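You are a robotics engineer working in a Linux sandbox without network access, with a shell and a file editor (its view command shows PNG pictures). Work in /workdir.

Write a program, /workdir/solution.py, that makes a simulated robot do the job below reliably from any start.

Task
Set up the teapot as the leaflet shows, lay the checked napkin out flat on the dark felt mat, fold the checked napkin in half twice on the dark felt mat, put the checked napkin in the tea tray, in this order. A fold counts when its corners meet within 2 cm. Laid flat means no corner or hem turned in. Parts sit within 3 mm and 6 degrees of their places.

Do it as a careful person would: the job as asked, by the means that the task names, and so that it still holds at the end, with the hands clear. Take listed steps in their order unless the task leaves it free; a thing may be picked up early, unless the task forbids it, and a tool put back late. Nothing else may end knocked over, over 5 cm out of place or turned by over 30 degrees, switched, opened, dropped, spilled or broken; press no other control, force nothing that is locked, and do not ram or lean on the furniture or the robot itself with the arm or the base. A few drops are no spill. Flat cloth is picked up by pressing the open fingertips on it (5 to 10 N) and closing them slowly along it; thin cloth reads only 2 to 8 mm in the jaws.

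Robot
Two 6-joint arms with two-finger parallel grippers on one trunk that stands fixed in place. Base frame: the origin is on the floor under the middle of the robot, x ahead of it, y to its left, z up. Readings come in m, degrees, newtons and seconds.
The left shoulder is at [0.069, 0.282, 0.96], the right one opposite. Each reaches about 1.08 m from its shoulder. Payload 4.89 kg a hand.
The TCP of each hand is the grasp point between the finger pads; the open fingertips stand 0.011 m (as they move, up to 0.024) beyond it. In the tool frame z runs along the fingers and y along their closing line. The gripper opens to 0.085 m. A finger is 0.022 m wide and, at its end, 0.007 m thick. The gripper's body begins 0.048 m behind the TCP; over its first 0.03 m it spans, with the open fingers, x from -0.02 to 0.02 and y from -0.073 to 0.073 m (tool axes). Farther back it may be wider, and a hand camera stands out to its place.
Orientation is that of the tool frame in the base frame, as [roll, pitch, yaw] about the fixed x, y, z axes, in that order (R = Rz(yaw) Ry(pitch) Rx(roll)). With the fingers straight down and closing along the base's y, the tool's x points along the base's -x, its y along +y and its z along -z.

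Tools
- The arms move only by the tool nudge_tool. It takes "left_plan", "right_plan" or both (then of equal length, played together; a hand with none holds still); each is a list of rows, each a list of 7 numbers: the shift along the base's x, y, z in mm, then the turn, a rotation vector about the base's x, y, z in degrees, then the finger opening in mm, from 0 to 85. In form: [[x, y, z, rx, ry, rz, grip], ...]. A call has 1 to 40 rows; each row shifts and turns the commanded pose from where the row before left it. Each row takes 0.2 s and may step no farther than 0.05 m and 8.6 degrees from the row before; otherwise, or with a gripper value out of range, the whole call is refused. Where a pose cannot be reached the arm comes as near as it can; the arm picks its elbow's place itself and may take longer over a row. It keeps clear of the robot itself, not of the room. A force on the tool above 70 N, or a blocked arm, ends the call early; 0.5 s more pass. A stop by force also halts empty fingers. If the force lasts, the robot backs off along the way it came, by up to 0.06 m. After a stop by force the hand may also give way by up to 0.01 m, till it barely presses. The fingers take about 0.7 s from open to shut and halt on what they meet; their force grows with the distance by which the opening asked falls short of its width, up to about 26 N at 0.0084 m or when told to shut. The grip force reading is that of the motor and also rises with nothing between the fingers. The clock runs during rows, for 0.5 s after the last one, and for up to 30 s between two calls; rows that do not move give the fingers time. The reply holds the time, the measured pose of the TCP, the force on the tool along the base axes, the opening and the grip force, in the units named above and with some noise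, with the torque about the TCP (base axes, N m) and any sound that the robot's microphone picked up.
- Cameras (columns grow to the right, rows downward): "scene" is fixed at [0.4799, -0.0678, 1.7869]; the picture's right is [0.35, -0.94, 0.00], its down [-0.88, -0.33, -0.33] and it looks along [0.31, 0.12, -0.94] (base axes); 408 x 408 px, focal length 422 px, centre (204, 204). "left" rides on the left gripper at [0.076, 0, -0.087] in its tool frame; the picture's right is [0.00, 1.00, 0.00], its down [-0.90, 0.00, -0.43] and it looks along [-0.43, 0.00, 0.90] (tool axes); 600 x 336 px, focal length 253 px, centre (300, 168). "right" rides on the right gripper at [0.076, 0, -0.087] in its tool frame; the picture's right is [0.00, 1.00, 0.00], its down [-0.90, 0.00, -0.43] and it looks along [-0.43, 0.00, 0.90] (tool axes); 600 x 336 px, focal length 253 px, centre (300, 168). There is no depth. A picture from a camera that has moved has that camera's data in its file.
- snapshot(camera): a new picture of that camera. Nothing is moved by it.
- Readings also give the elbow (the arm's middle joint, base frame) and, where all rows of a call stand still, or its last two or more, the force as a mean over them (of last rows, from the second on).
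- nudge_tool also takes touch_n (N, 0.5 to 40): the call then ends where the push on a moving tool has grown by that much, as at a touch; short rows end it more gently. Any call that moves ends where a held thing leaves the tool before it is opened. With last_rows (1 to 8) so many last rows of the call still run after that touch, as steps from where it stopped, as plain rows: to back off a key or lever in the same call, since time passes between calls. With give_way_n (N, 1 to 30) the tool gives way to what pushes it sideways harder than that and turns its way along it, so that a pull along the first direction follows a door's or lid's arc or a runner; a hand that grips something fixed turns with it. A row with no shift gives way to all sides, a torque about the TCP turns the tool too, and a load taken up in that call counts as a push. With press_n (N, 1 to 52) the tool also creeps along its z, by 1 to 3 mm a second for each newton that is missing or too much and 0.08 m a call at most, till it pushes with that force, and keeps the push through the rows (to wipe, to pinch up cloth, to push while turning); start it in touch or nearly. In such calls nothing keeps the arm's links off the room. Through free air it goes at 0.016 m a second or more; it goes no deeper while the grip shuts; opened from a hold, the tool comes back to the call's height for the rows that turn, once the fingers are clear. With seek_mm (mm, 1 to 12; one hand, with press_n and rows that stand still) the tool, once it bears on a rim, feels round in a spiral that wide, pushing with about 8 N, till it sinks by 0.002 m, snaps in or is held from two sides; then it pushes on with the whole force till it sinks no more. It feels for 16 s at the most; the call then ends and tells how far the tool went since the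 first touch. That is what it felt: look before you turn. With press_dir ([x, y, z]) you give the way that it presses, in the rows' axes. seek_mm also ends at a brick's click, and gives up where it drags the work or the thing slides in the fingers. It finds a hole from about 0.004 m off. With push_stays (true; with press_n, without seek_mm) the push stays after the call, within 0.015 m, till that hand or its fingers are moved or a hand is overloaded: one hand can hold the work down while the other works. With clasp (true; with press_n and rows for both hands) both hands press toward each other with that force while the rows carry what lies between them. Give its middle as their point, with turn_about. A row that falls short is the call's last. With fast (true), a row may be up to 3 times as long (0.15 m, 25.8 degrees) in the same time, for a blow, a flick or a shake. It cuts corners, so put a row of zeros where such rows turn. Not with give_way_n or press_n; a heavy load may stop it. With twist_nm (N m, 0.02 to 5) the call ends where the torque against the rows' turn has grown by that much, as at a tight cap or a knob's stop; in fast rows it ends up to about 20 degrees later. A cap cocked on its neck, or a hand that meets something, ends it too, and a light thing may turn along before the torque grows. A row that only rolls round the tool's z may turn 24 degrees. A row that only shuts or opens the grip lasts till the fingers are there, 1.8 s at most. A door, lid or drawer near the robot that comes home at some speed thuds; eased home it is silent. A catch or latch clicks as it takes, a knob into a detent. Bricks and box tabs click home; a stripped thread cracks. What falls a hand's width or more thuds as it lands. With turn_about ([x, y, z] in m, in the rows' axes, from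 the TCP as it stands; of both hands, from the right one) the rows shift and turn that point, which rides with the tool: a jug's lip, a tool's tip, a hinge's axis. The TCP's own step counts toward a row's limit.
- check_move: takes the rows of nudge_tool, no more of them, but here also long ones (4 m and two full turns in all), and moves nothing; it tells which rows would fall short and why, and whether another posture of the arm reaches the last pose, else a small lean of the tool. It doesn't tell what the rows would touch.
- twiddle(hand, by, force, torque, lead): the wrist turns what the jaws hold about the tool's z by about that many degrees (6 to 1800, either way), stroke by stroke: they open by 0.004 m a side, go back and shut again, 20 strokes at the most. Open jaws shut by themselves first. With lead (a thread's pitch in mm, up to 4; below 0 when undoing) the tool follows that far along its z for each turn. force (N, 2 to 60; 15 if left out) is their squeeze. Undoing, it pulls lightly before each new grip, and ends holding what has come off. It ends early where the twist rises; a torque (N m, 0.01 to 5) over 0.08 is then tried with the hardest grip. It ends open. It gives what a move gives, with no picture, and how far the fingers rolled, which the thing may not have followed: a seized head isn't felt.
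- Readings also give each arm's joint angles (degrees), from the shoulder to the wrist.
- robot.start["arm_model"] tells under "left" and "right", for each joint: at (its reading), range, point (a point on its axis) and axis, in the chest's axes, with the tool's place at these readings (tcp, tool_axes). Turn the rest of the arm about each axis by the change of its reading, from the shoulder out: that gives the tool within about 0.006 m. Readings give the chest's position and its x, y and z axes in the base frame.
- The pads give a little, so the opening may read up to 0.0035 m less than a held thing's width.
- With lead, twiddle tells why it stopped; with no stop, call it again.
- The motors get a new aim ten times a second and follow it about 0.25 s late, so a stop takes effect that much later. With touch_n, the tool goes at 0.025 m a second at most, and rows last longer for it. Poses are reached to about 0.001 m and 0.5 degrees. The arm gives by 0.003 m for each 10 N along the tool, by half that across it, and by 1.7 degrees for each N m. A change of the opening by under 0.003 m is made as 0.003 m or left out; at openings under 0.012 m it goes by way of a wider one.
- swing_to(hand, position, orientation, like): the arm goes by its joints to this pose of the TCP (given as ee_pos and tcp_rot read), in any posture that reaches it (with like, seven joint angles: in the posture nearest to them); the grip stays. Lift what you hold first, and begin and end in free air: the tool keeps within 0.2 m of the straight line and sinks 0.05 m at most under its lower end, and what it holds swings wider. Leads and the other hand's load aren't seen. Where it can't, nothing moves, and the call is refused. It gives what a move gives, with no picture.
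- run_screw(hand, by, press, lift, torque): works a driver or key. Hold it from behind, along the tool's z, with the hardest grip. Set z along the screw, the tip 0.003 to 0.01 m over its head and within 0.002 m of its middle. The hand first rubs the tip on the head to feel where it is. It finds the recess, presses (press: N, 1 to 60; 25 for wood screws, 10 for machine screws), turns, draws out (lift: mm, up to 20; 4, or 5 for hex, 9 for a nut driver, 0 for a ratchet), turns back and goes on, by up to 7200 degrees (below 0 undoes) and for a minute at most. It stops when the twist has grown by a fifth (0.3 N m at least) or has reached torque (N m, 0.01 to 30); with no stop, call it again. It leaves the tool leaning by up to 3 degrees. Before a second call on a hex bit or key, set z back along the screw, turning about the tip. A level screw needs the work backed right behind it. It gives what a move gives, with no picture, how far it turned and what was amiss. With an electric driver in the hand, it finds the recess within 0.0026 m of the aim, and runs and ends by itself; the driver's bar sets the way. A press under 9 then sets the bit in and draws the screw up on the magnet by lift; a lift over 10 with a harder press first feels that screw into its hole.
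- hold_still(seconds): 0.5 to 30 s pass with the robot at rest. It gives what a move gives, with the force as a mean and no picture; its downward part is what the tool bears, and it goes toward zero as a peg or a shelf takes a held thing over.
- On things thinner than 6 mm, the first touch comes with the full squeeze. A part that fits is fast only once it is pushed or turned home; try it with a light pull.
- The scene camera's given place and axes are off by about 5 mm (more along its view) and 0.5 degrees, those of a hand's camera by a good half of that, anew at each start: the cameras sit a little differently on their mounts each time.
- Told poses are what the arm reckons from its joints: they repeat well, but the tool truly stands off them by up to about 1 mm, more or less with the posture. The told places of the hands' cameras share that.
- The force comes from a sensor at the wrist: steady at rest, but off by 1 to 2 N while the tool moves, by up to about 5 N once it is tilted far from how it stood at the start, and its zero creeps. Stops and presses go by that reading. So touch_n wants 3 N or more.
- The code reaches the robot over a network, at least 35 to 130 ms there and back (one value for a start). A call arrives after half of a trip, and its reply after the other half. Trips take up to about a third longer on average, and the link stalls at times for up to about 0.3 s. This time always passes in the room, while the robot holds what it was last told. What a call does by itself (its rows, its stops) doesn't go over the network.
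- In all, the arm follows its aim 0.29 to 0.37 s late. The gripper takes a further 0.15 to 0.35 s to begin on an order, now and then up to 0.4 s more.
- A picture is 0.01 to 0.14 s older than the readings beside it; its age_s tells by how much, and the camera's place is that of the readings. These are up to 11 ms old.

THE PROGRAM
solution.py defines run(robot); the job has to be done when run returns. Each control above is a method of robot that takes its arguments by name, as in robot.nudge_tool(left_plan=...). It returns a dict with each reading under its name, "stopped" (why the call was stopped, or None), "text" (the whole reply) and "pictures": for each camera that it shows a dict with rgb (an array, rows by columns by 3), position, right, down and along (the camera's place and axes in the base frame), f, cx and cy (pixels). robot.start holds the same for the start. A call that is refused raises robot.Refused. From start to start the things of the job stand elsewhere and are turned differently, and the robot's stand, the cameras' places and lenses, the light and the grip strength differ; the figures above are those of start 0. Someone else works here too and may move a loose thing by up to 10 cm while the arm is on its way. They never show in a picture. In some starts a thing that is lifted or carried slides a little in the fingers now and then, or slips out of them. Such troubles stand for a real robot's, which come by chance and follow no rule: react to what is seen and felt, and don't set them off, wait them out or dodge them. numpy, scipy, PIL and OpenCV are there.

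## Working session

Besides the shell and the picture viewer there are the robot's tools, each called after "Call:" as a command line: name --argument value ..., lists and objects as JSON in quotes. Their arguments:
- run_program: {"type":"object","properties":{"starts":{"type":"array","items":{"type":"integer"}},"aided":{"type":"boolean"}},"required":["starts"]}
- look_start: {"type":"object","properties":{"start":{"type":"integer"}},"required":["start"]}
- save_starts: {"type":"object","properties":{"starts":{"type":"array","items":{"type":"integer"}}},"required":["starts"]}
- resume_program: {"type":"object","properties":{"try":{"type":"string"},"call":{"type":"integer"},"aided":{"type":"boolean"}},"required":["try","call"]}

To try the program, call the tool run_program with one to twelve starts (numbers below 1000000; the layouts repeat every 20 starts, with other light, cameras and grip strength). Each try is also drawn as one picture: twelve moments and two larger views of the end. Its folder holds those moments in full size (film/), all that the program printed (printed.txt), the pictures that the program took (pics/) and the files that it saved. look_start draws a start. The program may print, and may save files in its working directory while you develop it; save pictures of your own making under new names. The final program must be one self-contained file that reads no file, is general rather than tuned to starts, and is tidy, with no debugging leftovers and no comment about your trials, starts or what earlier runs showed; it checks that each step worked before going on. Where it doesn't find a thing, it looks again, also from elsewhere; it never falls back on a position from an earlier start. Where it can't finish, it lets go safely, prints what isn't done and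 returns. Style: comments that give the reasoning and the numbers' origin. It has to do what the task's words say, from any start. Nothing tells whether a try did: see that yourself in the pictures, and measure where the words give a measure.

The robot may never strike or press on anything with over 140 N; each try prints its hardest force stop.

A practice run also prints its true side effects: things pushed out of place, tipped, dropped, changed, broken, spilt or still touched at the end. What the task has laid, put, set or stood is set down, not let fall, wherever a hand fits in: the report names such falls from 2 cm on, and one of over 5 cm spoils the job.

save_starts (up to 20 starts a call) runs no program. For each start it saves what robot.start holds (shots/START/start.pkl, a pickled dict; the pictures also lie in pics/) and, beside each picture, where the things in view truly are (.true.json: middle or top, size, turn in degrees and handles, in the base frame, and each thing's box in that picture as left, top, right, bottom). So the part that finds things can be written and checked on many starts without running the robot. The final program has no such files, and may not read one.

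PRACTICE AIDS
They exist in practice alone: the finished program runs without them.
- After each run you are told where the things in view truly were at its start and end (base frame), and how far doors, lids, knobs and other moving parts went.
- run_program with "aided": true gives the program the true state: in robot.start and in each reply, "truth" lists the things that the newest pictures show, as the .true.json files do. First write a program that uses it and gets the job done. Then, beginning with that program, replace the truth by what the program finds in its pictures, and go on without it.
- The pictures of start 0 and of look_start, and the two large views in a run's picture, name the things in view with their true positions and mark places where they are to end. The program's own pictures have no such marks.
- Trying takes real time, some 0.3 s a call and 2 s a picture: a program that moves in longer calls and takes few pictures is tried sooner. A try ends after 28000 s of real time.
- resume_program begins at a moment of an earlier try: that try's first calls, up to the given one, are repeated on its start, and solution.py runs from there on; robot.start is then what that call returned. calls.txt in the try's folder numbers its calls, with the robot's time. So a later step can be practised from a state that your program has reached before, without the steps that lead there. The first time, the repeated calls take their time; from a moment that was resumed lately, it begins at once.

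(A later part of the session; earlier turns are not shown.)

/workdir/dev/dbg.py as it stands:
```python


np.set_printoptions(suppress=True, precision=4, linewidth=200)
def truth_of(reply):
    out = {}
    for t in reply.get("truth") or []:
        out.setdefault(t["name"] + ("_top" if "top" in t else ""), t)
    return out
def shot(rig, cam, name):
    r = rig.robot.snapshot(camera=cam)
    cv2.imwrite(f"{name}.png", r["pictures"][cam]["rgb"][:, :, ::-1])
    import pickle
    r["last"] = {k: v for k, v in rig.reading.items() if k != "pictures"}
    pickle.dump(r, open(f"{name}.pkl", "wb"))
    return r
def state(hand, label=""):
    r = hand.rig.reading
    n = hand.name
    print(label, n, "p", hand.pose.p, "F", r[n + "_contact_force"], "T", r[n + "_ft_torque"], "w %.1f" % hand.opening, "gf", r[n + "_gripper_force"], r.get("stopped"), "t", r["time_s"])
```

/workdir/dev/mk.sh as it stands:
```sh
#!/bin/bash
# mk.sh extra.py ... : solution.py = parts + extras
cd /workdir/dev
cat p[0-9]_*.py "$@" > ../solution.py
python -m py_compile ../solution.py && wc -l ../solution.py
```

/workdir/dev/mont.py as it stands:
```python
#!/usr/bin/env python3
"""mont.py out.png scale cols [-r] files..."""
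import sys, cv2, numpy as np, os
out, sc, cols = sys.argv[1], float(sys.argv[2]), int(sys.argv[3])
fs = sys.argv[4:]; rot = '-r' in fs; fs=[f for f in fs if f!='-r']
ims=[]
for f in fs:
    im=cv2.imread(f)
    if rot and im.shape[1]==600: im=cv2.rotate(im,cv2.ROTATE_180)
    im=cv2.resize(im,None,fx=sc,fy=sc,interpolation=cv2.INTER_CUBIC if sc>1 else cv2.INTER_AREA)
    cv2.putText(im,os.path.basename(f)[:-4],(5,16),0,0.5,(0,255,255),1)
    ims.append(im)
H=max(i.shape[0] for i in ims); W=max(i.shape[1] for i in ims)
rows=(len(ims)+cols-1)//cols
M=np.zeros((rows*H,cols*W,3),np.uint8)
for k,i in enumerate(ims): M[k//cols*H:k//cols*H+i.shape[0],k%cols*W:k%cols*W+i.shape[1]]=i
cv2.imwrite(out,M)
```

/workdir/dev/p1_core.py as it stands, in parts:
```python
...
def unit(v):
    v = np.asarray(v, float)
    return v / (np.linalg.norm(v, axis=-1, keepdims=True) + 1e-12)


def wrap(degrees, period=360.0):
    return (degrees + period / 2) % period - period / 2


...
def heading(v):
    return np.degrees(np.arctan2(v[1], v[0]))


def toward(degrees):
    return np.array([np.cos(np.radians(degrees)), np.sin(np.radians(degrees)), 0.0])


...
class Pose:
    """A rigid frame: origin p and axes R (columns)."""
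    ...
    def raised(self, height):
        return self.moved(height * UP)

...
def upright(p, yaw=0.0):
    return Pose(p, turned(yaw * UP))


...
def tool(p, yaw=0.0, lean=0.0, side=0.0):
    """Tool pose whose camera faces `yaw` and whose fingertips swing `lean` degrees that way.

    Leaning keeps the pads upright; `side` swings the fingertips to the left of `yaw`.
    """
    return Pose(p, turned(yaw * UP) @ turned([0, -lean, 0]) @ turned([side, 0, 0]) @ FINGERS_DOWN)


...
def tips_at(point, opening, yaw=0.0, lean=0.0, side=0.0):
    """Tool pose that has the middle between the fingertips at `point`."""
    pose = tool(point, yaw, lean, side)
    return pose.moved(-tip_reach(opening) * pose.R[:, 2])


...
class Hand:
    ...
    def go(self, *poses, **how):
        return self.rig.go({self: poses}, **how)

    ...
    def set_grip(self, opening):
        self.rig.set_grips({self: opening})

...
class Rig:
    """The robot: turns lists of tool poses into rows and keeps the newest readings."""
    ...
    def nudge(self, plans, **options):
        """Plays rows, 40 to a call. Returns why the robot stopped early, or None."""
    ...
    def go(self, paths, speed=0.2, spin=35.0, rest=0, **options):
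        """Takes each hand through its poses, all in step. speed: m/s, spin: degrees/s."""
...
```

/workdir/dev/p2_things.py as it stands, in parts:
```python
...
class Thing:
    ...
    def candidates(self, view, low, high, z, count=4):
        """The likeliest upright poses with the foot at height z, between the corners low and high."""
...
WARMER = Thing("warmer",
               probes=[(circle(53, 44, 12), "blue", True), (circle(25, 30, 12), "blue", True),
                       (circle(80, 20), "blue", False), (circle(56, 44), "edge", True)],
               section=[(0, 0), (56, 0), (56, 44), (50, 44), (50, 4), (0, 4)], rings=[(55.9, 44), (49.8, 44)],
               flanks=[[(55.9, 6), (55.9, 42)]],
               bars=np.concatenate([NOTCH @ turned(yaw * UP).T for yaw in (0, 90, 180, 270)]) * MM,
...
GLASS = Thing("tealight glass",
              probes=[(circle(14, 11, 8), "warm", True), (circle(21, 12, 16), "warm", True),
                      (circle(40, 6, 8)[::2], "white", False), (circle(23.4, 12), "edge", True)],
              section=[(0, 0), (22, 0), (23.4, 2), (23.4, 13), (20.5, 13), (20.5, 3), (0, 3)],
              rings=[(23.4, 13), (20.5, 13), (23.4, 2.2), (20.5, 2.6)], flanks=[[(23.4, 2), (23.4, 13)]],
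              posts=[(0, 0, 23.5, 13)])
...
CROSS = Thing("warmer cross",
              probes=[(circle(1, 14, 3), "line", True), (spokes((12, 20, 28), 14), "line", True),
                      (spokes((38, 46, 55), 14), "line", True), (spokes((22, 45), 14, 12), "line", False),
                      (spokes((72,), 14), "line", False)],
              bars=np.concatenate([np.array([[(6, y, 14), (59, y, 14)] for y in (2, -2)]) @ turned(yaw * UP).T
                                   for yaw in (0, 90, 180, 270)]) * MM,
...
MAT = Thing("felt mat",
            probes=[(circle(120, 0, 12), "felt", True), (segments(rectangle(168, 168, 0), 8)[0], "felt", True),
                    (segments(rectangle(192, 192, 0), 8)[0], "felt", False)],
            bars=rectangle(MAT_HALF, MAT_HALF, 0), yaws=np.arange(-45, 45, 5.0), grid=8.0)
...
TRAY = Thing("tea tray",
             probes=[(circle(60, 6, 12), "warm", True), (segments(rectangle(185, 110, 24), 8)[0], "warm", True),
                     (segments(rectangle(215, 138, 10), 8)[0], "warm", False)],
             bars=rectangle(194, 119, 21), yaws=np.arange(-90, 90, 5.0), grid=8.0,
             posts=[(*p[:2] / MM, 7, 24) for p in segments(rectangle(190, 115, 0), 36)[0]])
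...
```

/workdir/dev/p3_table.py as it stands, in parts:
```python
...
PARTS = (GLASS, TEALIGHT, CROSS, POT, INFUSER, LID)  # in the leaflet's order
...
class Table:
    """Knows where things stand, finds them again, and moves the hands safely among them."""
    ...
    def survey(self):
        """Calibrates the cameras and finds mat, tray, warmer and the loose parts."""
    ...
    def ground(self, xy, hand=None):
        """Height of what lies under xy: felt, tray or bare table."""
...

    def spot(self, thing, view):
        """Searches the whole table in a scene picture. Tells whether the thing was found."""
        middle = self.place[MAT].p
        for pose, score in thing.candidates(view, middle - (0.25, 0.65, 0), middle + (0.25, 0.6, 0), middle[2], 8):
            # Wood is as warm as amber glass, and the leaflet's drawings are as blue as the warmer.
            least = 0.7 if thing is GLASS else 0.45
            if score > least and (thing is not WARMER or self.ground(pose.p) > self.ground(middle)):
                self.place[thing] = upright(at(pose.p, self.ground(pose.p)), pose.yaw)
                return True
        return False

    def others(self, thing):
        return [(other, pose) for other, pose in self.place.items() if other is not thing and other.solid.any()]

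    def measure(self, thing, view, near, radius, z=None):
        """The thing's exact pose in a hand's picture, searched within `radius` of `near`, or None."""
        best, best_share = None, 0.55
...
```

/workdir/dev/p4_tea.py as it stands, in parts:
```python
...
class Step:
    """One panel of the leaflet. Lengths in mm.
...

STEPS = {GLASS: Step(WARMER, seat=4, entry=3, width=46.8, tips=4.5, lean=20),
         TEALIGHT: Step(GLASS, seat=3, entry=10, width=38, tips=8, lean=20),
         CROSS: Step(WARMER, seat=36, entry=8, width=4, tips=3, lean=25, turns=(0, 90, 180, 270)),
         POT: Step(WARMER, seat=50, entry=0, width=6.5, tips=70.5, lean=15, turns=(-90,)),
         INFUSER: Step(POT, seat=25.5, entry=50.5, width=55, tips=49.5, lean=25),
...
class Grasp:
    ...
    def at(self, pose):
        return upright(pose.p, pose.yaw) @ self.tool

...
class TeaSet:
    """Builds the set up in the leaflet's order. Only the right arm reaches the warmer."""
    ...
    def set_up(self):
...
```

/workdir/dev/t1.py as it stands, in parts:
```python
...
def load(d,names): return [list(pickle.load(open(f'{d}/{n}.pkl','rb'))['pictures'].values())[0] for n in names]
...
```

```bash
cd /workdir/runs/007_start0; head -42 printed.txt | cut -c1-170; tail -3 calls.txt | cut -c1-200
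```

```text
cal left 0.906 [-0.0027  0.003   0.0017] [array([0.8281, 0.0688, 0.7403]), array([0.8279, 0.0683, 0.7403])] (-0.05713804066181183, 0.038570620119571686)
cal right 0.994 [ 0.001   0.0006 -0.0045] [array([0.8277, 0.0689, 0.7428]), array([0.8282, 0.0691, 0.7428])] (-0.03809034824371338, 0.033961936831474304)
measure warmer (array([ 0.9706, -0.2602,  0.7473]), np.float64(6.470227743651456e-05), np.float64(0.1545122952914159)) 0.93
warmer [ 0.9707 -0.2602  0.7473] -0.239 [0.5981 0.168 ]
measure tealight glass (array([ 0.7656, -0.0598,  0.7432]), np.float64(3.7824284452508134e-05), np.float64(0.5872827081502945)) 0.908
take tealight glass right 26.954 5 46.2 None
refit tealight glass (array([-0.2464, -0.1865,  0.7265]), np.float64(-0.0010486020838982313), np.float64(0.9432528954079277)) 0.91
refit tealight glass (array([-0.2162,  0.0702,  0.1272]), np.float64(-0.0010310295178328488), np.float64(0.46436894774822657)) 0.909
insert tealight glass gap 2.384 tilt 0.178 slack 0.02
refit tealight glass (array([-0.1366, -0.0416,  0.1254]), np.float64(-4.821508127861307e-06), np.float64(0.1595196063430601)) 0.848
insert tealight glass gap 2.213 tilt 0.154 slack 0.021
refit tealight glass (array([-0.0515, -0.0028,  0.063 ]), np.float64(0.0002335798568822156), np.float64(0.21211978192824296)) 0.848
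insert tealight glass gap 2.375 tilt 0.185 slack 0.019
refit tealight glass (array([-0.0089,  0.0045,  0.0448]), np.float64(8.211678905922781e-05), np.float64(0.24914133864022045)) 0.902
insert tealight glass gap 2.219 tilt 0.187 slack 0.022
refit tealight glass (array([ 0.0455, -0.0166, -0.0358]), np.float64(0.00016127597606896416), np.float64(0.24967347302476797)) 0.885
insert tealight glass gap 2.282 tilt 0.377 slack 0.02
refit tealight glass (array([-0.0119, -0.0094,  0.0151]), np.float64(-0.0007084626683990791), np.float64(0.6366796798005847)) 0.863
insert tealight glass gap 2.792 tilt 0.375 slack 0.019
refit tealight glass (array([ 0.1644, -0.6849,  2.3538]), np.float64(0.0004593343124668081), np.float64(0.53767149189681)) 0.901
sits tealight glass [ 0.1644 -0.6849  2.3538] 0 0.538
refit tealight glass (array([-0.2327, -0.1525,  0.607 ]), np.float64(-0.0004506828765897808), np.float64(0.8542744344221181)) 0.88
take tealight glass right 9.905 5 45.9 None
refit tealight glass (array([ 0.0434,  0.1073, -1.0641]), np.float64(0.002506518984802142), np.float64(0.7890825630751376)) 0.909
refit tealight glass (array([ 0.0302,  0.0057, -0.0714]), np.float64(-0.0003314376956780052), np.float64(0.39126712039245537)) 0.879
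insert tealight glass gap 2.211 tilt 0.185 slack 0.024
refit tealight glass (array([-0.0408, -0.0326,  0.073 ]), np.float64(8.569381918732688e-06), np.float64(0.1730944801445024)) 0.924
insert tealight glass gap 2.385 tilt 0.222 slack 0.024
refit tealight glass (array([-0.0713, -0.0032,  0.1072]), np.float64(4.8885799543541e-05), np.float64(0.3307655943638395)) 0.886
insert tealight glass gap 3.602 tilt 0.25 slack 0.024
refit tealight glass (array([0.3395, 0.0012, 0.1799]), np.float64(-0.01304171268853338), np.float64(2.826474750352928)) 0.893
insert tealight glass gap 2.7 tilt 0.397 slack 0.014
refit tealight glass (array([ 0.0264, -0.0132, -0.0456]), np.float64(0.00026632667430703805), np.float64(0.28677746440420887)) 0.916
insert tealight glass gap 2.657 tilt 0.473 slack 0.013
refit tealight glass (array([-0.0441, -0.0051,  0.0869]), np.float64(6.509123909381742e-05), np.float64(0.27593070081779053)) 0.908
insert tealight glass gap 2.742 tilt 0.482 slack 0.013
refit tealight glass (array([-0.1498, -1.093 ,  2.249 ]), np.float64(0.0001451047907607972), np.float64(0.24474437371922197)) 0.908
sits tealight glass [-0.1498 -1.093   2.249 ] 0 0.245
refit tealight glass (array([ 0.5181,  0.2032, -0.4315]), np.float64(0.0010672100279123242), np.float64(0.6390228863046356)) 0.887
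take tealight glass right 39.884 5 45.6 None
refit tealight glass (array([-0.4127, -0.4103,  0.321 ]), np.float64(-0.00012005818831539727), np.float64(0.3989844850765746)) 0.854
refit tealight glass (array([-0.078 ,  0.0444, -0.0387]), np.float64(-4.32396535359203e-05), np.float64(0.1526450548865008)) 0.892
327 520.7 s nudge_tool
328 520.8 s snapshot
329 525.4 s nudge_tool
```

View /workdir/runs/007_start0/film.png

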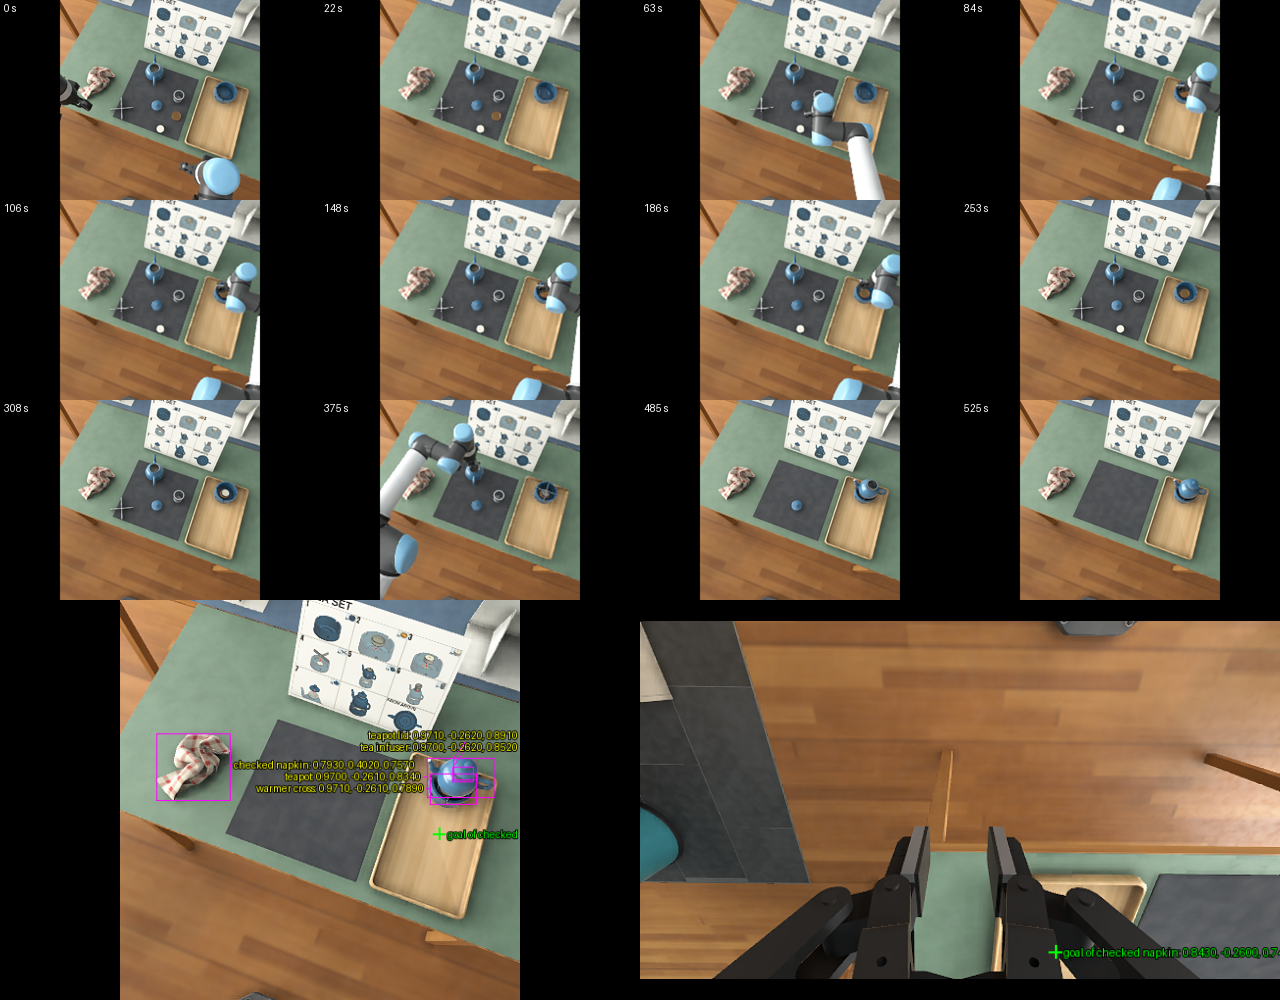

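```bash
cd /workdir/runs/007_start0; ls; ls pics | tail -5; grep -E "^(insert|sits|take)" printed.txt | tail -22| cut -c1-150; grep -n "snapshot" calls.txt | sed -n '1,60p' | tr '\n' ';'
```

```text
calls.txt
film
film.png
pics
printed.txt
solution.py
356_right.png
358_right.json
358_right.png
368_right.json
368_right.png
insert tealight glass gap 3.777 tilt 0.265 slack 0.022
insert tealight glass gap 2.598 tilt 0.305 slack 0.022
insert tealight glass gap 3.664 tilt 0.217 slack 0.022
insert tealight glass gap 2.441 tilt 0.231 slack 0.022
sits tealight glass [ 0.0634 -1.4914  1.9682] 0 0.541
take tealight right 33.991 5 37.7 None
insert tealight gap 7.565 tilt 0.218 slack 0.029
insert tealight gap 1.287 tilt 0.25 slack 0.029
sits tealight [ 0.7512 -0.3112 -1.089 ] 0 0.576
take warmer cross right 25.194 0 4.1 None
insert warmer cross gap -1.556 tilt 0.349 slack 0.016
sits warmer cross [-0.1523  0.0553 -0.394 ] 0.29 0.481
take teapot left -18.103 5 6.8 None
take teapot right 10.489 5 6.8 None
insert teapot gap -0.989 tilt 0.335 slack 0.015
sits teapot [-0.4249 -0.9787 -0.5135] 0.401 0.501
take tea infuser right 25.466 10 53.7 None
insert tea infuser gap -0.043 tilt 0.309 slack 0.013
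sits tea infuser [-0.4262 -0.6341  0.1532] 0 0.357
take teapot lid right 33.174 10 17.7 None
insert teapot lid gap 0.31 tilt 0.269 slack 0.017
sits teapot lid [0.5094 0.2996 0.6368] 0 0.28
2:2 2.3 s snapshot;4:4 6.4 s snapshot;6:6 8.5 s snapshot;9:9 16.5 s snapshot;11:11 18.6 s snapshot;13:13 23.2 s snapshot;15:15 38.1 s snapshot;17:17 42.1 s snapshot;20:20 55.4 s snapshot;26:26 63.1 s snapshot;28:28 68.5 s snapshot;35:35 76.5 s snapshot;42:42 84.5 s snapshot;49:49 92.3 s snapshot;56:56 99.6 s snapshot;63:63 107.0 s snapshot;74:74 120.5 s snapshot;77:77 124.5 s snapshot;85:85 134.7 s snapshot;88:88 137.9 s snapshot;95:95 145.8 s snapshot;102:102 153.3 s snapshot;109:109 160.6 s snapshot;114:114 165.8 s snapshot;118:118 169.8 s snapshot;129:129 183.3 s snapshot;132:132 188.1 s snapshot;137:137 193.9 s snapshot;140:140 198.4 s snapshot;147:147 206.4 s snapshot;154:154 213.8 s snapshot;161:161 221.0 s snapshot;168:168 228.4 s snapshot;175:175 235.6 s snapshot;186:186 248.8 s snapshot;188:188 252.8 s snapshot;191:191 267.4 s snapshot;199:199 277.6 s snapshot;201:201 284.6 s snapshot;208:208 292.7 s snapshot;217:217 304.1 s snapshot;219:219 308.0 s snapshot;222:222 323.0 s snapshot;228:228 330.3 s snapshot;230:230 340.2 s snapshot;239:239 351.8 s snapshot;241:241 355.6 s snapshot;244:244 369.5 s snapshot;249:249 375.5 s snapshot;256:256 389.0 s snapshot;259:259 401.2 s snapshot;262:262 406.4 s snapshot;269:269 414.9 s snapshot;271:271 424.7 s snapshot;280:280 435.6 s snapshot;282:282 439.5 s snapshot;285:285 447.3 s snapshot;293:293 458.4 s snapshot;295:295 465.1 s snapshot;304:304 480.8 s snapshot;
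```

```bash
cd /workdir/dev; cat > e6.py <<'E'
def run(robot):
    for c in ("scene", "right"):
        r = robot.snapshot(camera=c)
        for t in r["truth"]:
            if "light" in t["name"] or "armer" in t["name"]: print(t)
E
cat dbg.py e6.py | sed '1i import numpy as np, cv2' > ../solution.py; python mont.py ../v/a.png 1.5 2 -r ../runs/007_start0/pics/019_right.png $(ls ../runs/007_start0/pics/*_right.png | sed -n '7p;8p;30p;31p;36p')
```

```text
(no output)
```

Call:
resume_program --try "007_start0" --call 219 --aided true

```text
start 0: the program ran to its end; ended at 308 s after 2 calls; force stops 0; side effects: none; picture: runs/008_start0/film.png
truly, at the start (base frame, m): tealight glass middle [0.765, -0.06, 0.749], turned -12.0 degrees; tealight middle [0.672, -0.007, 0.751], turned 19.0 degrees; warmer cross middle [0.703, 0.22, 0.75], turned 25.0 degrees; teapot middle [0.952, 0.131, 0.781], turned -160.0 degrees; tea infuser middle [0.86, -0.037, 0.773], turned 97.0 degrees; teapot lid middle [0.784, 0.054, 0.759], turned -47.0 degrees; checked napkin middle [0.793, 0.402, 0.757], its own corners [[0.72, 0.49, 0.741], [0.764, 0.375, 0.743], [0.844, 0.32, 0.784], [0.82, 0.459, 0.741]], 30% lying open; dark felt mat top [0.828, 0.07, 0.743], turned 180.0 degrees; tea tray top [0.843, -0.26, 0.746], turned 180.0 degrees; tea tray middle [0.843, -0.26, 0.752], turned -90.0 degrees
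truly, at the end (base frame, m): tealight glass middle [0.97, -0.262, 0.758], turned -62.0 degrees; tealight middle [0.97, -0.263, 0.764], turned -4.0 degrees; warmer cross middle [0.703, 0.22, 0.75], turned 25.0 degrees; teapot middle [0.952, 0.131, 0.781], turned -160.0 degrees; tea infuser middle [0.86, -0.037, 0.773], turned 97.0 degrees; teapot lid middle [0.784, 0.054, 0.759], turned -47.0 degrees; checked napkin middle [0.793, 0.402, 0.757], its own corners [[0.72, 0.49, 0.741], [0.764, 0.375, 0.743], [0.844, 0.32, 0.784], [0.82, 0.459, 0.741]], 30% lying open; dark felt mat top [0.828, 0.07, 0.743], turned 180.0 degrees; tea tray top [0.843, -0.26, 0.746], turned 180.0 degrees
{'name': 'tealight glass', 'centre': [0.97, -0.262, 0.758], 'size': [0.047, 0.047, 0.013], 'yaw': -62.0, 'tilt': 0, 'foot_top_z': [0.752, 0.765]}
{'name': 'tealight', 'centre': [0.97, -0.263, 0.764], 'size': [0.038, 0.038, 0.016], 'yaw': -4.0, 'tilt': 0, 'foot_top_z': [0.756, 0.772]}
{'name': 'warmer cross', 'centre': [0.703, 0.22, 0.75], 'size': [0.12, 0.12, 0.014], 'yaw': 25.0, 'tilt': 0, 'foot_top_z': [0.743, 0.757]}
{'name': 'tealight glass', 'centre': [0.97, -0.262, 0.758], 'size': [0.047, 0.047, 0.013], 'yaw': -62.0, 'tilt': 0, 'foot_top_z': [0.752, 0.765]}
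{'name': 'tealight', 'centre': [0.97, -0.263, 0.764], 'size': [0.038, 0.038, 0.016], 'yaw': -4.0, 'tilt': 0, 'foot_top_z': [0.756, 0.772]}
{'name': 'warmer cross', 'centre': [0.703, 0.22, 0.75], 'size': [0.12, 0.12, 0.014], 'yaw': 25.0, 'tilt': 0, 'foot_top_z': [0.743, 0.757]}
```

View /workdir/v/a.png

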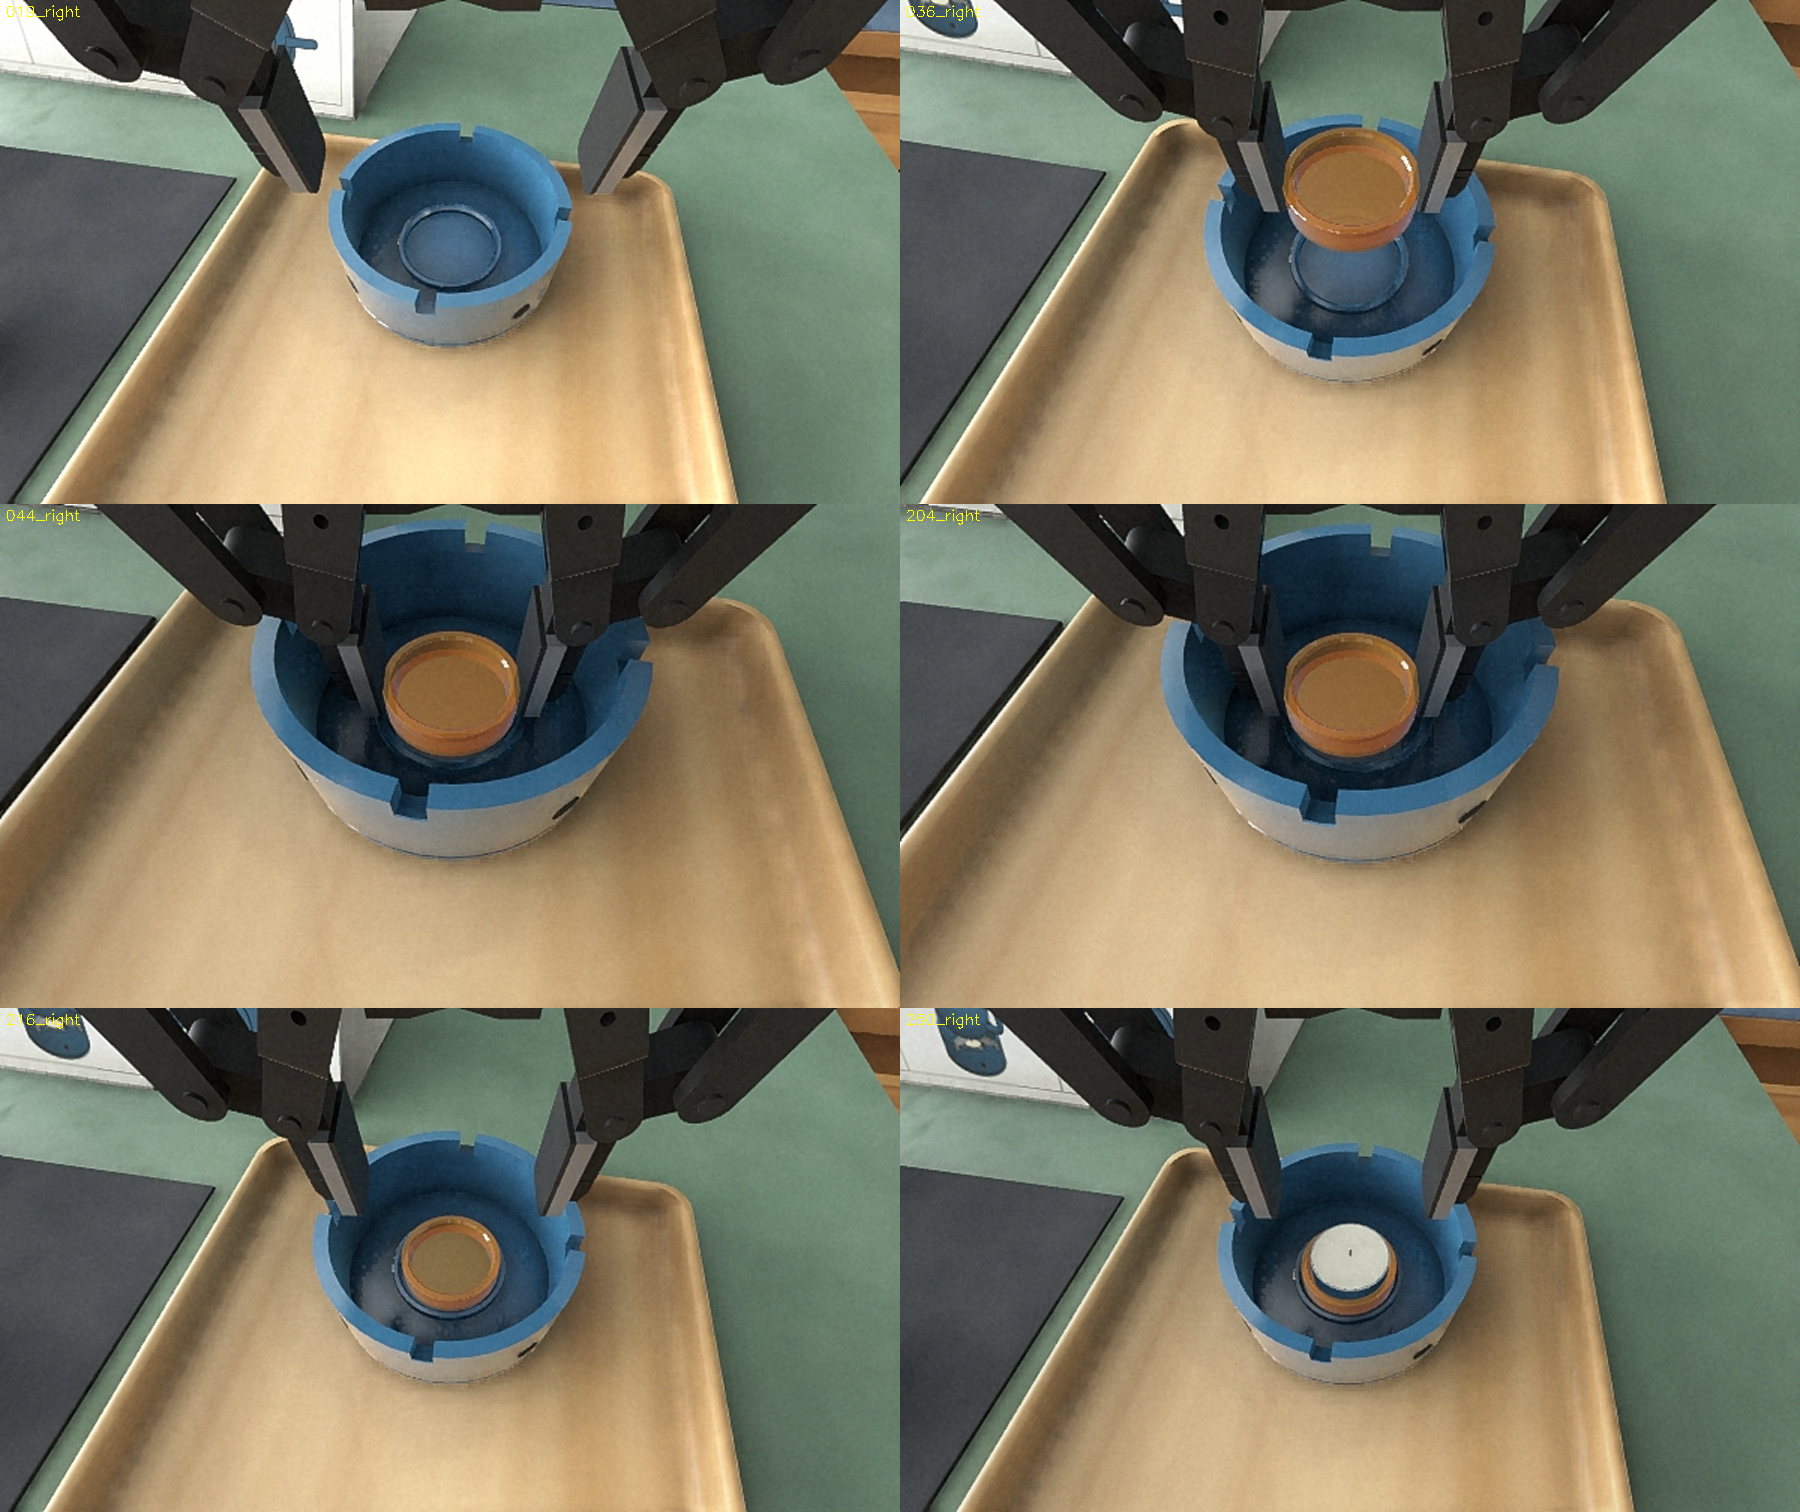

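```bash
cd /workdir/dev; python - <<'E'
s=open('p4_tea.py').read()
s=s.replace("GLASS: Step(WARMER, seat=4,","GLASS: Step(WARMER, seat=6,").replace("seat=36, entry=8","seat=35.5, entry=8.5").replace("seat=50, entry=0","seat=49.5, entry=0.5")
open('p4_tea.py','w').write(s)
s=open('p3_table.py').read()
old=s[s.index("    def spot(self"):s.index("    def others(self")]
new='''    def spot(self, thing, view):
        """Looks for a thing in a scene picture, first where it last was. Tells whether it was found."""
        middle, last = self.place[MAT].p, self.place.get(thing)
        # Wood is as warm as amber glass, and the leaflet's drawings are as blue as the warmer.
        least = 0.7 if thing is GLASS else 0.45
        if last:
            for pose, score in thing.candidates(view, last.p - 0.008, last.p + 0.008, middle[2], 1):
                if score > least and abs(wrap(pose.yaw - last.yaw, 90 if thing is CROSS else 180)) * thing.turns < 10:
                    return True
        for pose, score in thing.candidates(view, middle - (0.25, 0.65, 0), middle + (0.25, 0.6, 0), middle[2], 8):
            if score > least and (thing is not WARMER or self.ground(pose.p) > self.ground(middle)):
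                self.place[thing] = upright(at(pose.p, self.ground(pose.p)), pose.yaw)
                return True
        return False

'''
s=s.replace(old,new)
open('p3_table.py','w').write(s)
s=open('p2_things.py').read()
s=s.replace("(50, 44), (50, 4), (0, 4)]","(50, 44), (50, 6), (0, 6)]")
open('p2_things.py','w').write(s)
E
cat >> dbg.py <<'E'
def note(*words):
    def f(w):
        if isinstance(w, (float, np.floating)): return round(float(w), 3)
        if isinstance(w, tuple): return " ".join(str(f(x)) for x in w)
        return w
    print(*[f(w) for w in words])
def save_state(table, name="state.pkl"):
    import pickle
    rig = table.rig
    pickle.dump(dict(start=rig.robot.start if not hasattr(rig, "start0") else rig.start0, cast=rig.cast,
                     hands={h.name: (h.mount.p, h.mount.R, h.cast, table.level[h], h.grip) for h in rig.hands},
                     place={t.name: (p.p, p.R) for t, p in table.place.items()}, shift=table.scene_shift, front=table.front), open(name, "wb"))
def load_state(robot, path):
    import pickle
    d = pickle.load(open(path, "rb"))
    class Stub: start = d["start"]
    rig = Rig(Stub); rig.robot = robot; rig.start0 = d["start"]; rig.cast = d["cast"]
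    rig.reading = robot.hold_still(seconds=0.5)
    table = Table(rig)
    for h in rig.hands:
        p, R, h.cast, table.level[h], h.grip = d["hands"][h.name]; h.mount = Pose(p, R)
    things = {t.name: t for t in (MAT, TRAY, WARMER, *PARTS)}
    table.place.update({things[n]: Pose(*v) for n, v in d["place"].items()})
    table.scene_shift, table.front = d["shift"], d["front"]
    return table
E
cat > e5.py <<'E'
def run(robot):
    rig = Rig(robot); table = Table(rig); table.survey()
    try:
        TeaSet(table).set_up()
    except Stuck as e:
        print("STUCK", e)
    save_state(table)
    print("-" * 1900)
E
./mk.sh dbg.py e5.py
```

```text
1261 ../solution.py
```

Call:
run_program --starts '[1,6,9,12]' --aided true

```text
start 1: the program ran to its end; ended at 295 s after 171 calls; force stops 0; side effects: none; picture: runs/009_start1/film.png
truly, at the start (base frame, m): tealight glass middle [0.716, -0.19, 0.749], turned 104.0 degrees; tealight middle [0.701, -0.1, 0.751], turned 128.0 degrees; warmer cross middle [0.724, 0.044, 0.75], turned -48.0 degrees; teapot middle [0.907, 0.044, 0.781], turned 112.0 degrees; tea infuser middle [0.791, -0.19, 0.773], turned -86.0 degrees; teapot lid middle [0.853, -0.113, 0.759], turned 176.0 degrees; checked napkin middle [0.797, 0.299, 0.758], its own corners [[0.742, 0.395, 0.757], [0.775, 0.283, 0.741], [0.828, 0.185, 0.741], [0.843, 0.395, 0.741]], 33% lying open; dark felt mat top [0.828, -0.03, 0.743], turned 180.0 degrees; tea tray top [0.843, -0.36, 0.746], turned 180.0 degrees; tea tray middle [0.843, -0.36, 0.752], turned -90.0 degrees
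truly, at the end (base frame, m): tealight glass middle [0.97, -0.36, 0.758], turned 74.0 degrees; warmer cross middle [0.97, -0.361, 0.789], turned -90.0 degrees; teapot middle [0.97, -0.358, 0.834], turned -90.0 degrees; tea infuser middle [0.971, -0.359, 0.852], turned -100.0 degrees; teapot lid middle [0.972, -0.359, 0.891], turned 159.0 degrees; checked napkin middle [0.797, 0.299, 0.758], its own corners [[0.742, 0.395, 0.757], [0.775, 0.283, 0.741], [0.828, 0.185, 0.741], [0.843, 0.395, 0.741]], 33% lying open; dark felt mat top [0.828, -0.03, 0.743], turned 180.0 degrees; tea tray top [0.843, -0.36, 0.746], turned 180.0 degrees
tea infuser [-0.2492  0.0344  0.0523] -0.0 0.557 0.854
insert tea infuser gap 0.198 tilt 0.199 slack 0.029
refit tea infuser [-0.428   0.801  -1.2847] 0.001 0.62 0.802
sits tea infuser [-0.428   0.801  -1.2847] 0 0.62
measure teapot lid [ 0.8526 -0.1126  0.7432] -0.001 0.61 0.917
take teapot lid right 21.137 10 17.6 None
refit teapot lid [-0.5728  0.0315  0.1006] 0.002 0.744 0.882
refit teapot lid [-0.1616 -0.0003 -1.282 ] -0.002 1.626 0.824
insert teapot lid gap 0.93 tilt 0.25 slack 0.029
refit teapot lid [0.5999 0.7833 1.6013] -0.0 0.619 0.833
sits teapot lid [0.5999 0.7833 1.6013] 0 0.619
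----------------------------------------------------------------------------------------------------------------------------------------------------------------------------------------------------------------------------------------------------------------------------------------------------------------------------------------------------------------------------------------------------------------------------------------------------------------------------------------------------------------------------------------------------------------------------------------------------------------------------------------------------------------------------------------------------------------------------------------------------------------------------------------------------------------------------------------------------------------------------------------------------------------------------------------------------------------------------------------------------------------------------------------------------------------------------------------------------------------------------------------------------------------------------------------------------------------------------------------------------------------------------------------------------------------------------------------------------------------------------------------------------------------------------------------------------------------------------------------------------------------------------------------------------------------------------------------------------------------------------------------------------------------------------------------------------------------------------------------------------------------------------------------------------------------------------------------------------------------------------------------------------------------------------------------------------------------------------

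start 6: the program ran to its end; ended at 326 s after 189 calls; force stops 0; side effects: none; picture: runs/009_start6/film.png
truly, at the start (base frame, m): tealight glass middle [0.933, -0.15, 0.749], turned -108.0 degrees; tealight middle [0.999, -0.013, 0.751], turned 115.0 degrees; warmer cross middle [0.765, 0.065, 0.75], turned -92.0 degrees; teapot middle [0.908, 0.011, 0.781], turned -90.0 degrees; tea infuser middle [0.698, -0.092, 0.773], turned 26.0 degrees; teapot lid middle [0.795, -0.135, 0.759], turned -32.0 degrees; checked napkin middle [0.803, 0.327, 0.759], its own corners [[0.783, 0.429, 0.741], [0.772, 0.307, 0.743], [0.78, 0.251, 0.756], [0.863, 0.396, 0.741]], 27% lying open; dark felt mat top [0.828, -0.03, 0.743], turned 180.0 degrees; tea tray top [0.843, -0.36, 0.746], turned 180.0 degrees; tea tray middle [0.843, -0.36, 0.752], turned -90.0 degrees; tea warmer middle [0.971, -0.36, 0.768], turned -90.0 degrees
truly, at the end (base frame, m): tealight middle [0.969, -0.361, 0.764], turned 95.0 degrees; warmer cross middle [0.971, -0.361, 0.789], turned -90.0 degrees; teapot middle [0.971, -0.359, 0.834], turned -89.0 degrees; tea infuser middle [0.97, -0.361, 0.852], turned 2.0 degrees; teapot lid middle [0.971, -0.361, 0.891], turned -50.0 degrees; checked napkin middle [0.803, 0.327, 0.759], its own corners [[0.783, 0.429, 0.741], [0.772, 0.307, 0.743], [0.78, 0.251, 0.756], [0.863, 0.396, 0.741]], 27% lying open; dark felt mat top [0.828, -0.03, 0.743], turned 180.0 degrees; tea tray top [0.843, -0.36, 0.746], turned 180.0 degrees
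ea infuser [ 0.0712 -0.0178 -0.0479] 0.0 0.973 0.905
insert tea infuser gap 0.534 tilt 0.154 slack 0.025
refit tea infuser [-0.2941  0.4074  0.4831] 0.0 0.214 0.914
sits tea infuser [-0.2941  0.4074  0.4831] 0 0.214
measure teapot lid [ 0.795  -0.1349  0.744 ] -0.001 0.483 0.9
take teapot lid right 21.163 10 17.5 None
refit teapot lid [0.593  0.3733 0.1703] 0.0 0.603 0.939
refit teapot lid [ 0.5274 -0.056  -0.7589] -0.004 0.671 0.758
insert teapot lid gap 0.06 tilt 0.13 slack 0.041
refit teapot lid [-0.3063 -0.4694  0.6253] -0.001 0.501 0.867
sits teapot lid [-0.3063 -0.4694  0.6253] 0 0.501
-------------------------------------------------------------------------------------------------------------------------------------------------------------------------------------------------------------------------------------------------------------------------------------------------------------------------------------------------------------------------------------------------------------------------------------------------------------------------------------------------------------------------------------------------------------------------------------------------------------------------------------------------------------------------------------------------------------------------------------------------------------------------------------------------------------------------------------------------------------------------------------------------------------------------------------------------------------------------------------------------------------------------------------------------------------------------------------------------------------------------------------------------------------------------------------------------------------------------------------------------------------------------------------------------------------------------------------------------------------------------------------------------------------------------------------------------------------------------------------------------------------------------------------------------------------------------------------------------------------------------------------------------------------------------------------------------------------------------------------------------------------------------------------------------------------------------------------------------------------------------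---------------------------------------------------------------------------------------------------

start 9: the program ran to its end; ended at 285 s after 172 calls; force stops 0; side effects: none; picture: runs/009_start9/film.png
truly, at the start (base frame, m): tealight glass middle [0.746, -0.242, 0.749], turned 35.0 degrees; tealight middle [0.654, -0.281, 0.751], turned -117.0 degrees; warmer cross middle [0.751, -0.1, 0.75], turned 9.0 degrees; teapot middle [0.937, -0.046, 0.781], turned -133.0 degrees; tea infuser middle [0.953, -0.228, 0.773], turned 27.0 degrees; teapot lid middle [0.844, -0.253, 0.759], turned -165.0 degrees; checked napkin middle [0.889, 0.186, 0.757], its own corners [[0.815, 0.287, 0.741], [0.854, 0.181, 0.743], [0.978, 0.052, 0.748], [0.906, 0.233, 0.741]], 38% lying open; dark felt mat top [0.828, -0.13, 0.743], turned -180.0 degrees; tea tray top [0.843, -0.46, 0.746], turned -180.0 degrees; tea tray middle [0.843, -0.46, 0.752], turned -90.0 degrees
truly, at the end (base frame, m): tealight glass middle [0.971, -0.46, 0.758], turned 18.0 degrees; tealight middle [0.97, -0.46, 0.764], turned -132.0 degrees; warmer cross middle [0.971, -0.461, 0.789], turned -1.0 degrees; teapot middle [0.969, -0.459, 0.834], turned -89.0 degrees; tea infuser middle [0.97, -0.46, 0.852], turned 12.0 degrees; teapot lid middle [0.971, -0.461, 0.891], turned -179.0 degrees; checked napkin middle [0.889, 0.186, 0.757], its own corners [[0.815, 0.287, 0.741], [0.854, 0.181, 0.743], [0.978, 0.052, 0.748], [0.906, 0.233, 0.741]], 38% lying open; dark felt mat top [0.828, -0.13, 0.743], turned -180.0 degrees; tea tray top [0.843, -0.46, 0.746], turned 180.0 degrees
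[-0.3026 -0.1226  0.167 ] 0.002 1.301 0.869
insert tea infuser gap 0.152 tilt 0.319 slack 0.026
refit tea infuser [ 0.7827 -0.3112 -0.2981] -0.001 0.709 0.871
sits tea infuser [ 0.7827 -0.3112 -0.2981] 0 0.709
measure teapot lid [ 0.8433 -0.2532  0.7437] -0.0 0.325 0.933
take teapot lid right 11.896 10 17.6 None
refit teapot lid [-0.3245  0.0717  0.4791] 0.001 0.832 0.912
refit teapot lid [ 0.387   0.0757 -0.4662] -0.003 0.99 0.788
insert teapot lid gap 0.544 tilt 0.211 slack 0.042
refit teapot lid [-0.14    0.3123  0.5621] -0.003 0.813 0.867
sits teapot lid [-0.14    0.3123  0.5621] 0 0.813
-------------------------------------------------------------------------------------------------------------------------------------------------------------------------------------------------------------------------------------------------------------------------------------------------------------------------------------------------------------------------------------------------------------------------------------------------------------------------------------------------------------------------------------------------------------------------------------------------------------------------------------------------------------------------------------------------------------------------------------------------------------------------------------------------------------------------------------------------------------------------------------------------------------------------------------------------------------------------------------------------------------------------------------------------------------------------------------------------------------------------------------------------------------------------------------------------------------------------------------------------------------------------------------------------------------------------------------------------------------------------------------------------------------------------------------------------------------------------------------------------------------------------------------------------------------------------------------------------------------------------------------------------------------------------------------------------------------------------------------------------------------------------------------------------------------------------------------------------------------------------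---------------------------------------------------------------------------------------------------

start 12: the program ran to its end; ended at 290 s after 171 calls; force stops 0; side effects: none; picture: runs/009_start12/film.png
truly, at the start (base frame, m): tealight glass middle [0.742, -0.153, 0.749], turned 172.0 degrees; tealight middle [0.859, -0.149, 0.751], turned -97.0 degrees; warmer cross middle [0.683, 0.106, 0.75], turned 59.0 degrees; teapot middle [0.88, 0.068, 0.781], turned 3.0 degrees; tea infuser middle [1.001, -0.102, 0.773], turned 61.0 degrees; teapot lid middle [0.621, -0.093, 0.756], turned 93.0 degrees; checked napkin middle [0.809, 0.329, 0.76], its own corners [[0.788, 0.431, 0.741], [0.756, 0.305, 0.743], [0.813, 0.231, 0.741], [0.85, 0.375, 0.741]], 27% lying open; dark felt mat top [0.828, -0.03, 0.743], turned 180.0 degrees; tea tray top [0.843, -0.36, 0.746], turned 180.0 degrees; tea tray middle [0.843, -0.36, 0.752], turned -90.0 degrees
truly, at the end (base frame, m): tealight glass middle [0.971, -0.36, 0.758], turned 149.0 degrees; tealight middle [0.97, -0.36, 0.764], turned -113.0 degrees; warmer cross middle [0.971, -0.36, 0.789], turned 0.0 degrees; teapot middle [0.972, -0.359, 0.834], turned -90.0 degrees; tea infuser middle [0.971, -0.361, 0.852], turned 49.0 degrees; teapot lid middle [0.971, -0.361, 0.891], turned 67.0 degrees; checked napkin middle [0.809, 0.329, 0.76], its own corners [[0.788, 0.431, 0.741], [0.756, 0.305, 0.743], [0.813, 0.231, 0.741], [0.85, 0.375, 0.741]], 27% lying open; dark felt mat top [0.828, -0.03, 0.743], turned 180.0 degrees; tea tray top [0.843, -0.36, 0.746], turned 180.0 degrees
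ea infuser [-0.5771 -0.0686 -2.8392] -0.003 1.731 0.918
insert tea infuser gap -0.31 tilt 0.179 slack 0.021
refit tea infuser [ 0.685   0.1173 -0.6616] -0.0 0.212 0.94
sits tea infuser [ 0.685   0.1173 -0.6616] 0 0.212
measure teapot lid [ 0.6205 -0.0924  0.7399] -0.0 0.623 0.883
take teapot lid right 30.346 10 17.8 None
refit teapot lid [0.3208 0.1151 0.9575] 0.0 0.215 0.941
refit teapot lid [-0.1066 -0.0556 -0.1239] 0.002 0.821 0.853
insert teapot lid gap 0.312 tilt 0.183 slack 0.038
refit teapot lid [-0.4318 -0.3756  0.0407] 0.0 0.184 0.85
sits teapot lid [-0.4318 -0.3756  0.0407] 0 0.184
-------------------------------------------------------------------------------------------------------------------------------------------------------------------------------------------------------------------------------------------------------------------------------------------------------------------------------------------------------------------------------------------------------------------------------------------------------------------------------------------------------------------------------------------------------------------------------------------------------------------------------------------------------------------------------------------------------------------------------------------------------------------------------------------------------------------------------------------------------------------------------------------------------------------------------------------------------------------------------------------------------------------------------------------------------------------------------------------------------------------------------------------------------------------------------------------------------------------------------------------------------------------------------------------------------------------------------------------------------------------------------------------------------------------------------------------------------------------------------------------------------------------------------------------------------------------------------------------------------------------------------------------------------------------------------------------------------------------------------------------------------------------------------------------------------------------------------------------------------------------------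---------------------------------------------------------------------------------------------------
```

```bash
cd /workdir/runs; for d in 009_*; do echo $d $(tail -1 $d/calls.txt); grep -E "^(insert|sits|STUCK)" $d/printed.txt | awk '{printf "%s; ", $0}' | sed 's/tealight glass/gl/g; s/tealight/tl/g; s/warmer cross/cr/g; s/tea infuser/inf/g; s/teapot lid/lid/g; s/ tilt [0-9.]* slack [0-9.]*//g; s/insert //g; s/sits [a-z]* //g'; echo; done
```

```text
009_start1 171 295.2 s nudge_tool
gl gap 0.713; [-0.2513  0.349   1.0539] 0 0.475; tl gap 0.28; [-0.2128  0.4525 -1.3129] 0 0.85; cr gap -0.843; [-0.8046  0.262   0.1394] 0.256 0.621; teapot gap 0.794; [0.1593 0.5929 0.585 ] 0.544 0.597; inf gap 0.198; [-0.428   0.801  -1.2847] 0 0.62; lid gap 0.93; [0.5999 0.7833 1.6013] 0 0.619; 
009_start12 171 289.9 s nudge_tool
gl gap -0.152; [0.0429 0.2729 0.3179] 0 0.709; tl gap 1.836; [ 0.7379 -0.0176 -1.8463] 0 0.358; cr gap -0.791; [-0.4449  0.4668 -0.5943] 0.162 0.395; teapot gap -0.078; [ 0.166  -0.1878  0.5042] 0.475 0.537; inf gap -0.31; [ 0.685   0.1173 -0.6616] 0 0.212; lid gap 0.312; [-0.4318 -0.3756  0.0407] 0 0.184; 
009_start6 189 326.3 s nudge_tool
gl gap 0.856; [-1.0127  0.1141  0.9234] 0 0.48; tl gap 0.407; [ 0.9512 -0.8628 -1.5558] 0 0.639; cr gap -2.166; [ 0.0474 -0.2242  0.2508] 0.294 0.179; teapot gap 0.976; [-0.0385 -0.6206 -0.14  ] 0.533 0.997; inf gap 0.534; [-0.2941  0.4074  0.4831] 0 0.214; lid gap 0.06; [-0.3063 -0.4694  0.6253] 0 0.501; 
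009_start9 172 285.4 s nudge_tool
gl gap 0.194; [0.2131 0.203  0.7632] 0 0.369; tl gap 0.023; [ 0.7107 -0.5853 -1.8902] 0 0.716; cr gap 7.742; cr gap 6.732; cr gap 0.348; [-0.2394 -0.6728  0.6408] 0.736 0.728; teapot gap -1.044; [-0.5516 -0.2598  0.0473] 1.419 1.093; inf gap 0.152; [ 0.7827 -0.3112 -0.2981] 0 0.709; lid gap 0.544; [-0.14    0.3123  0.5621] 0 0.813; 
```

```bash
cd /workdir/dev; cat >> dbg.py <<'E'
def nap(rig, label, cam="scene"):
    r = shot(rig, cam, label)
    t = truth_of(r).get("checked napkin")
    print(label, None if t is None else {k: v for k, v in t.items() if k not in ("name", "box", "corners")})
    return t
E
cat > c1.py <<'E'
def run(robot):
    table = load_state(robot, "/workdir/runs/009_start1/state.pkl"); rig = table.rig
    L, R = rig.left, rig.right
    t = nap(rig, "s0")
    c = np.array(t["centre"])
    for i, (yaw, lean, h) in enumerate([(0, -15, 0.13), (0, 10, 0.10), (-60, 0, 0.08), (60, 0, 0.08)]):
        L.go(tool(at(c - 0.0 * toward(yaw), c[2] + h), yaw, lean), rest=1); shot(rig, "left", f"v{i}")
    k = np.array(t["own_corners"][2])
    way = unit(at(c - k, 0))
    yaw = heading(way)
    yaw = wrap(yaw, 180)
    L.set_grip(40)
    g = tips_at(at(k + 0.018 * way, table.level[L] - 0.003), 40, yaw)
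    L.go(g.raised(0.1)); L.go(g.raised(0.03), rest=1); shot(rig, "left", "v4")
    L.go(g.raised(0.006), speed=0.05); state(L, "above")
    rows = [[0] * 6 + [40]] * 5 + [[0] * 6 + [w] for w in np.linspace(38, 0, 14)] + [[0] * 7] * 3
    rig.nudge({L: rows}, press_n=7); L.grip = 0; state(L, "pinched"); print(rig.reading["text"])
    shot(rig, "left", "v5")
    L.go(L.pose.raised(0.05), speed=0.05, rest=1); state(L, "up"); shot(rig, "left", "v6")
    L.go(tool((0.78, 0.15, 1.0), 0), tool((0.72, 0.05, 1.25), 0), speed=0.15, rest=5); state(L, "high")
    nap(rig, "s1")
    R.go(tool((0.62, -0.3, 1.02), 60, 50), rest=1); nap(rig, "r1", "right")
E
./mk.sh dbg.py c1.py
```

```text
1280 ../solution.py
```

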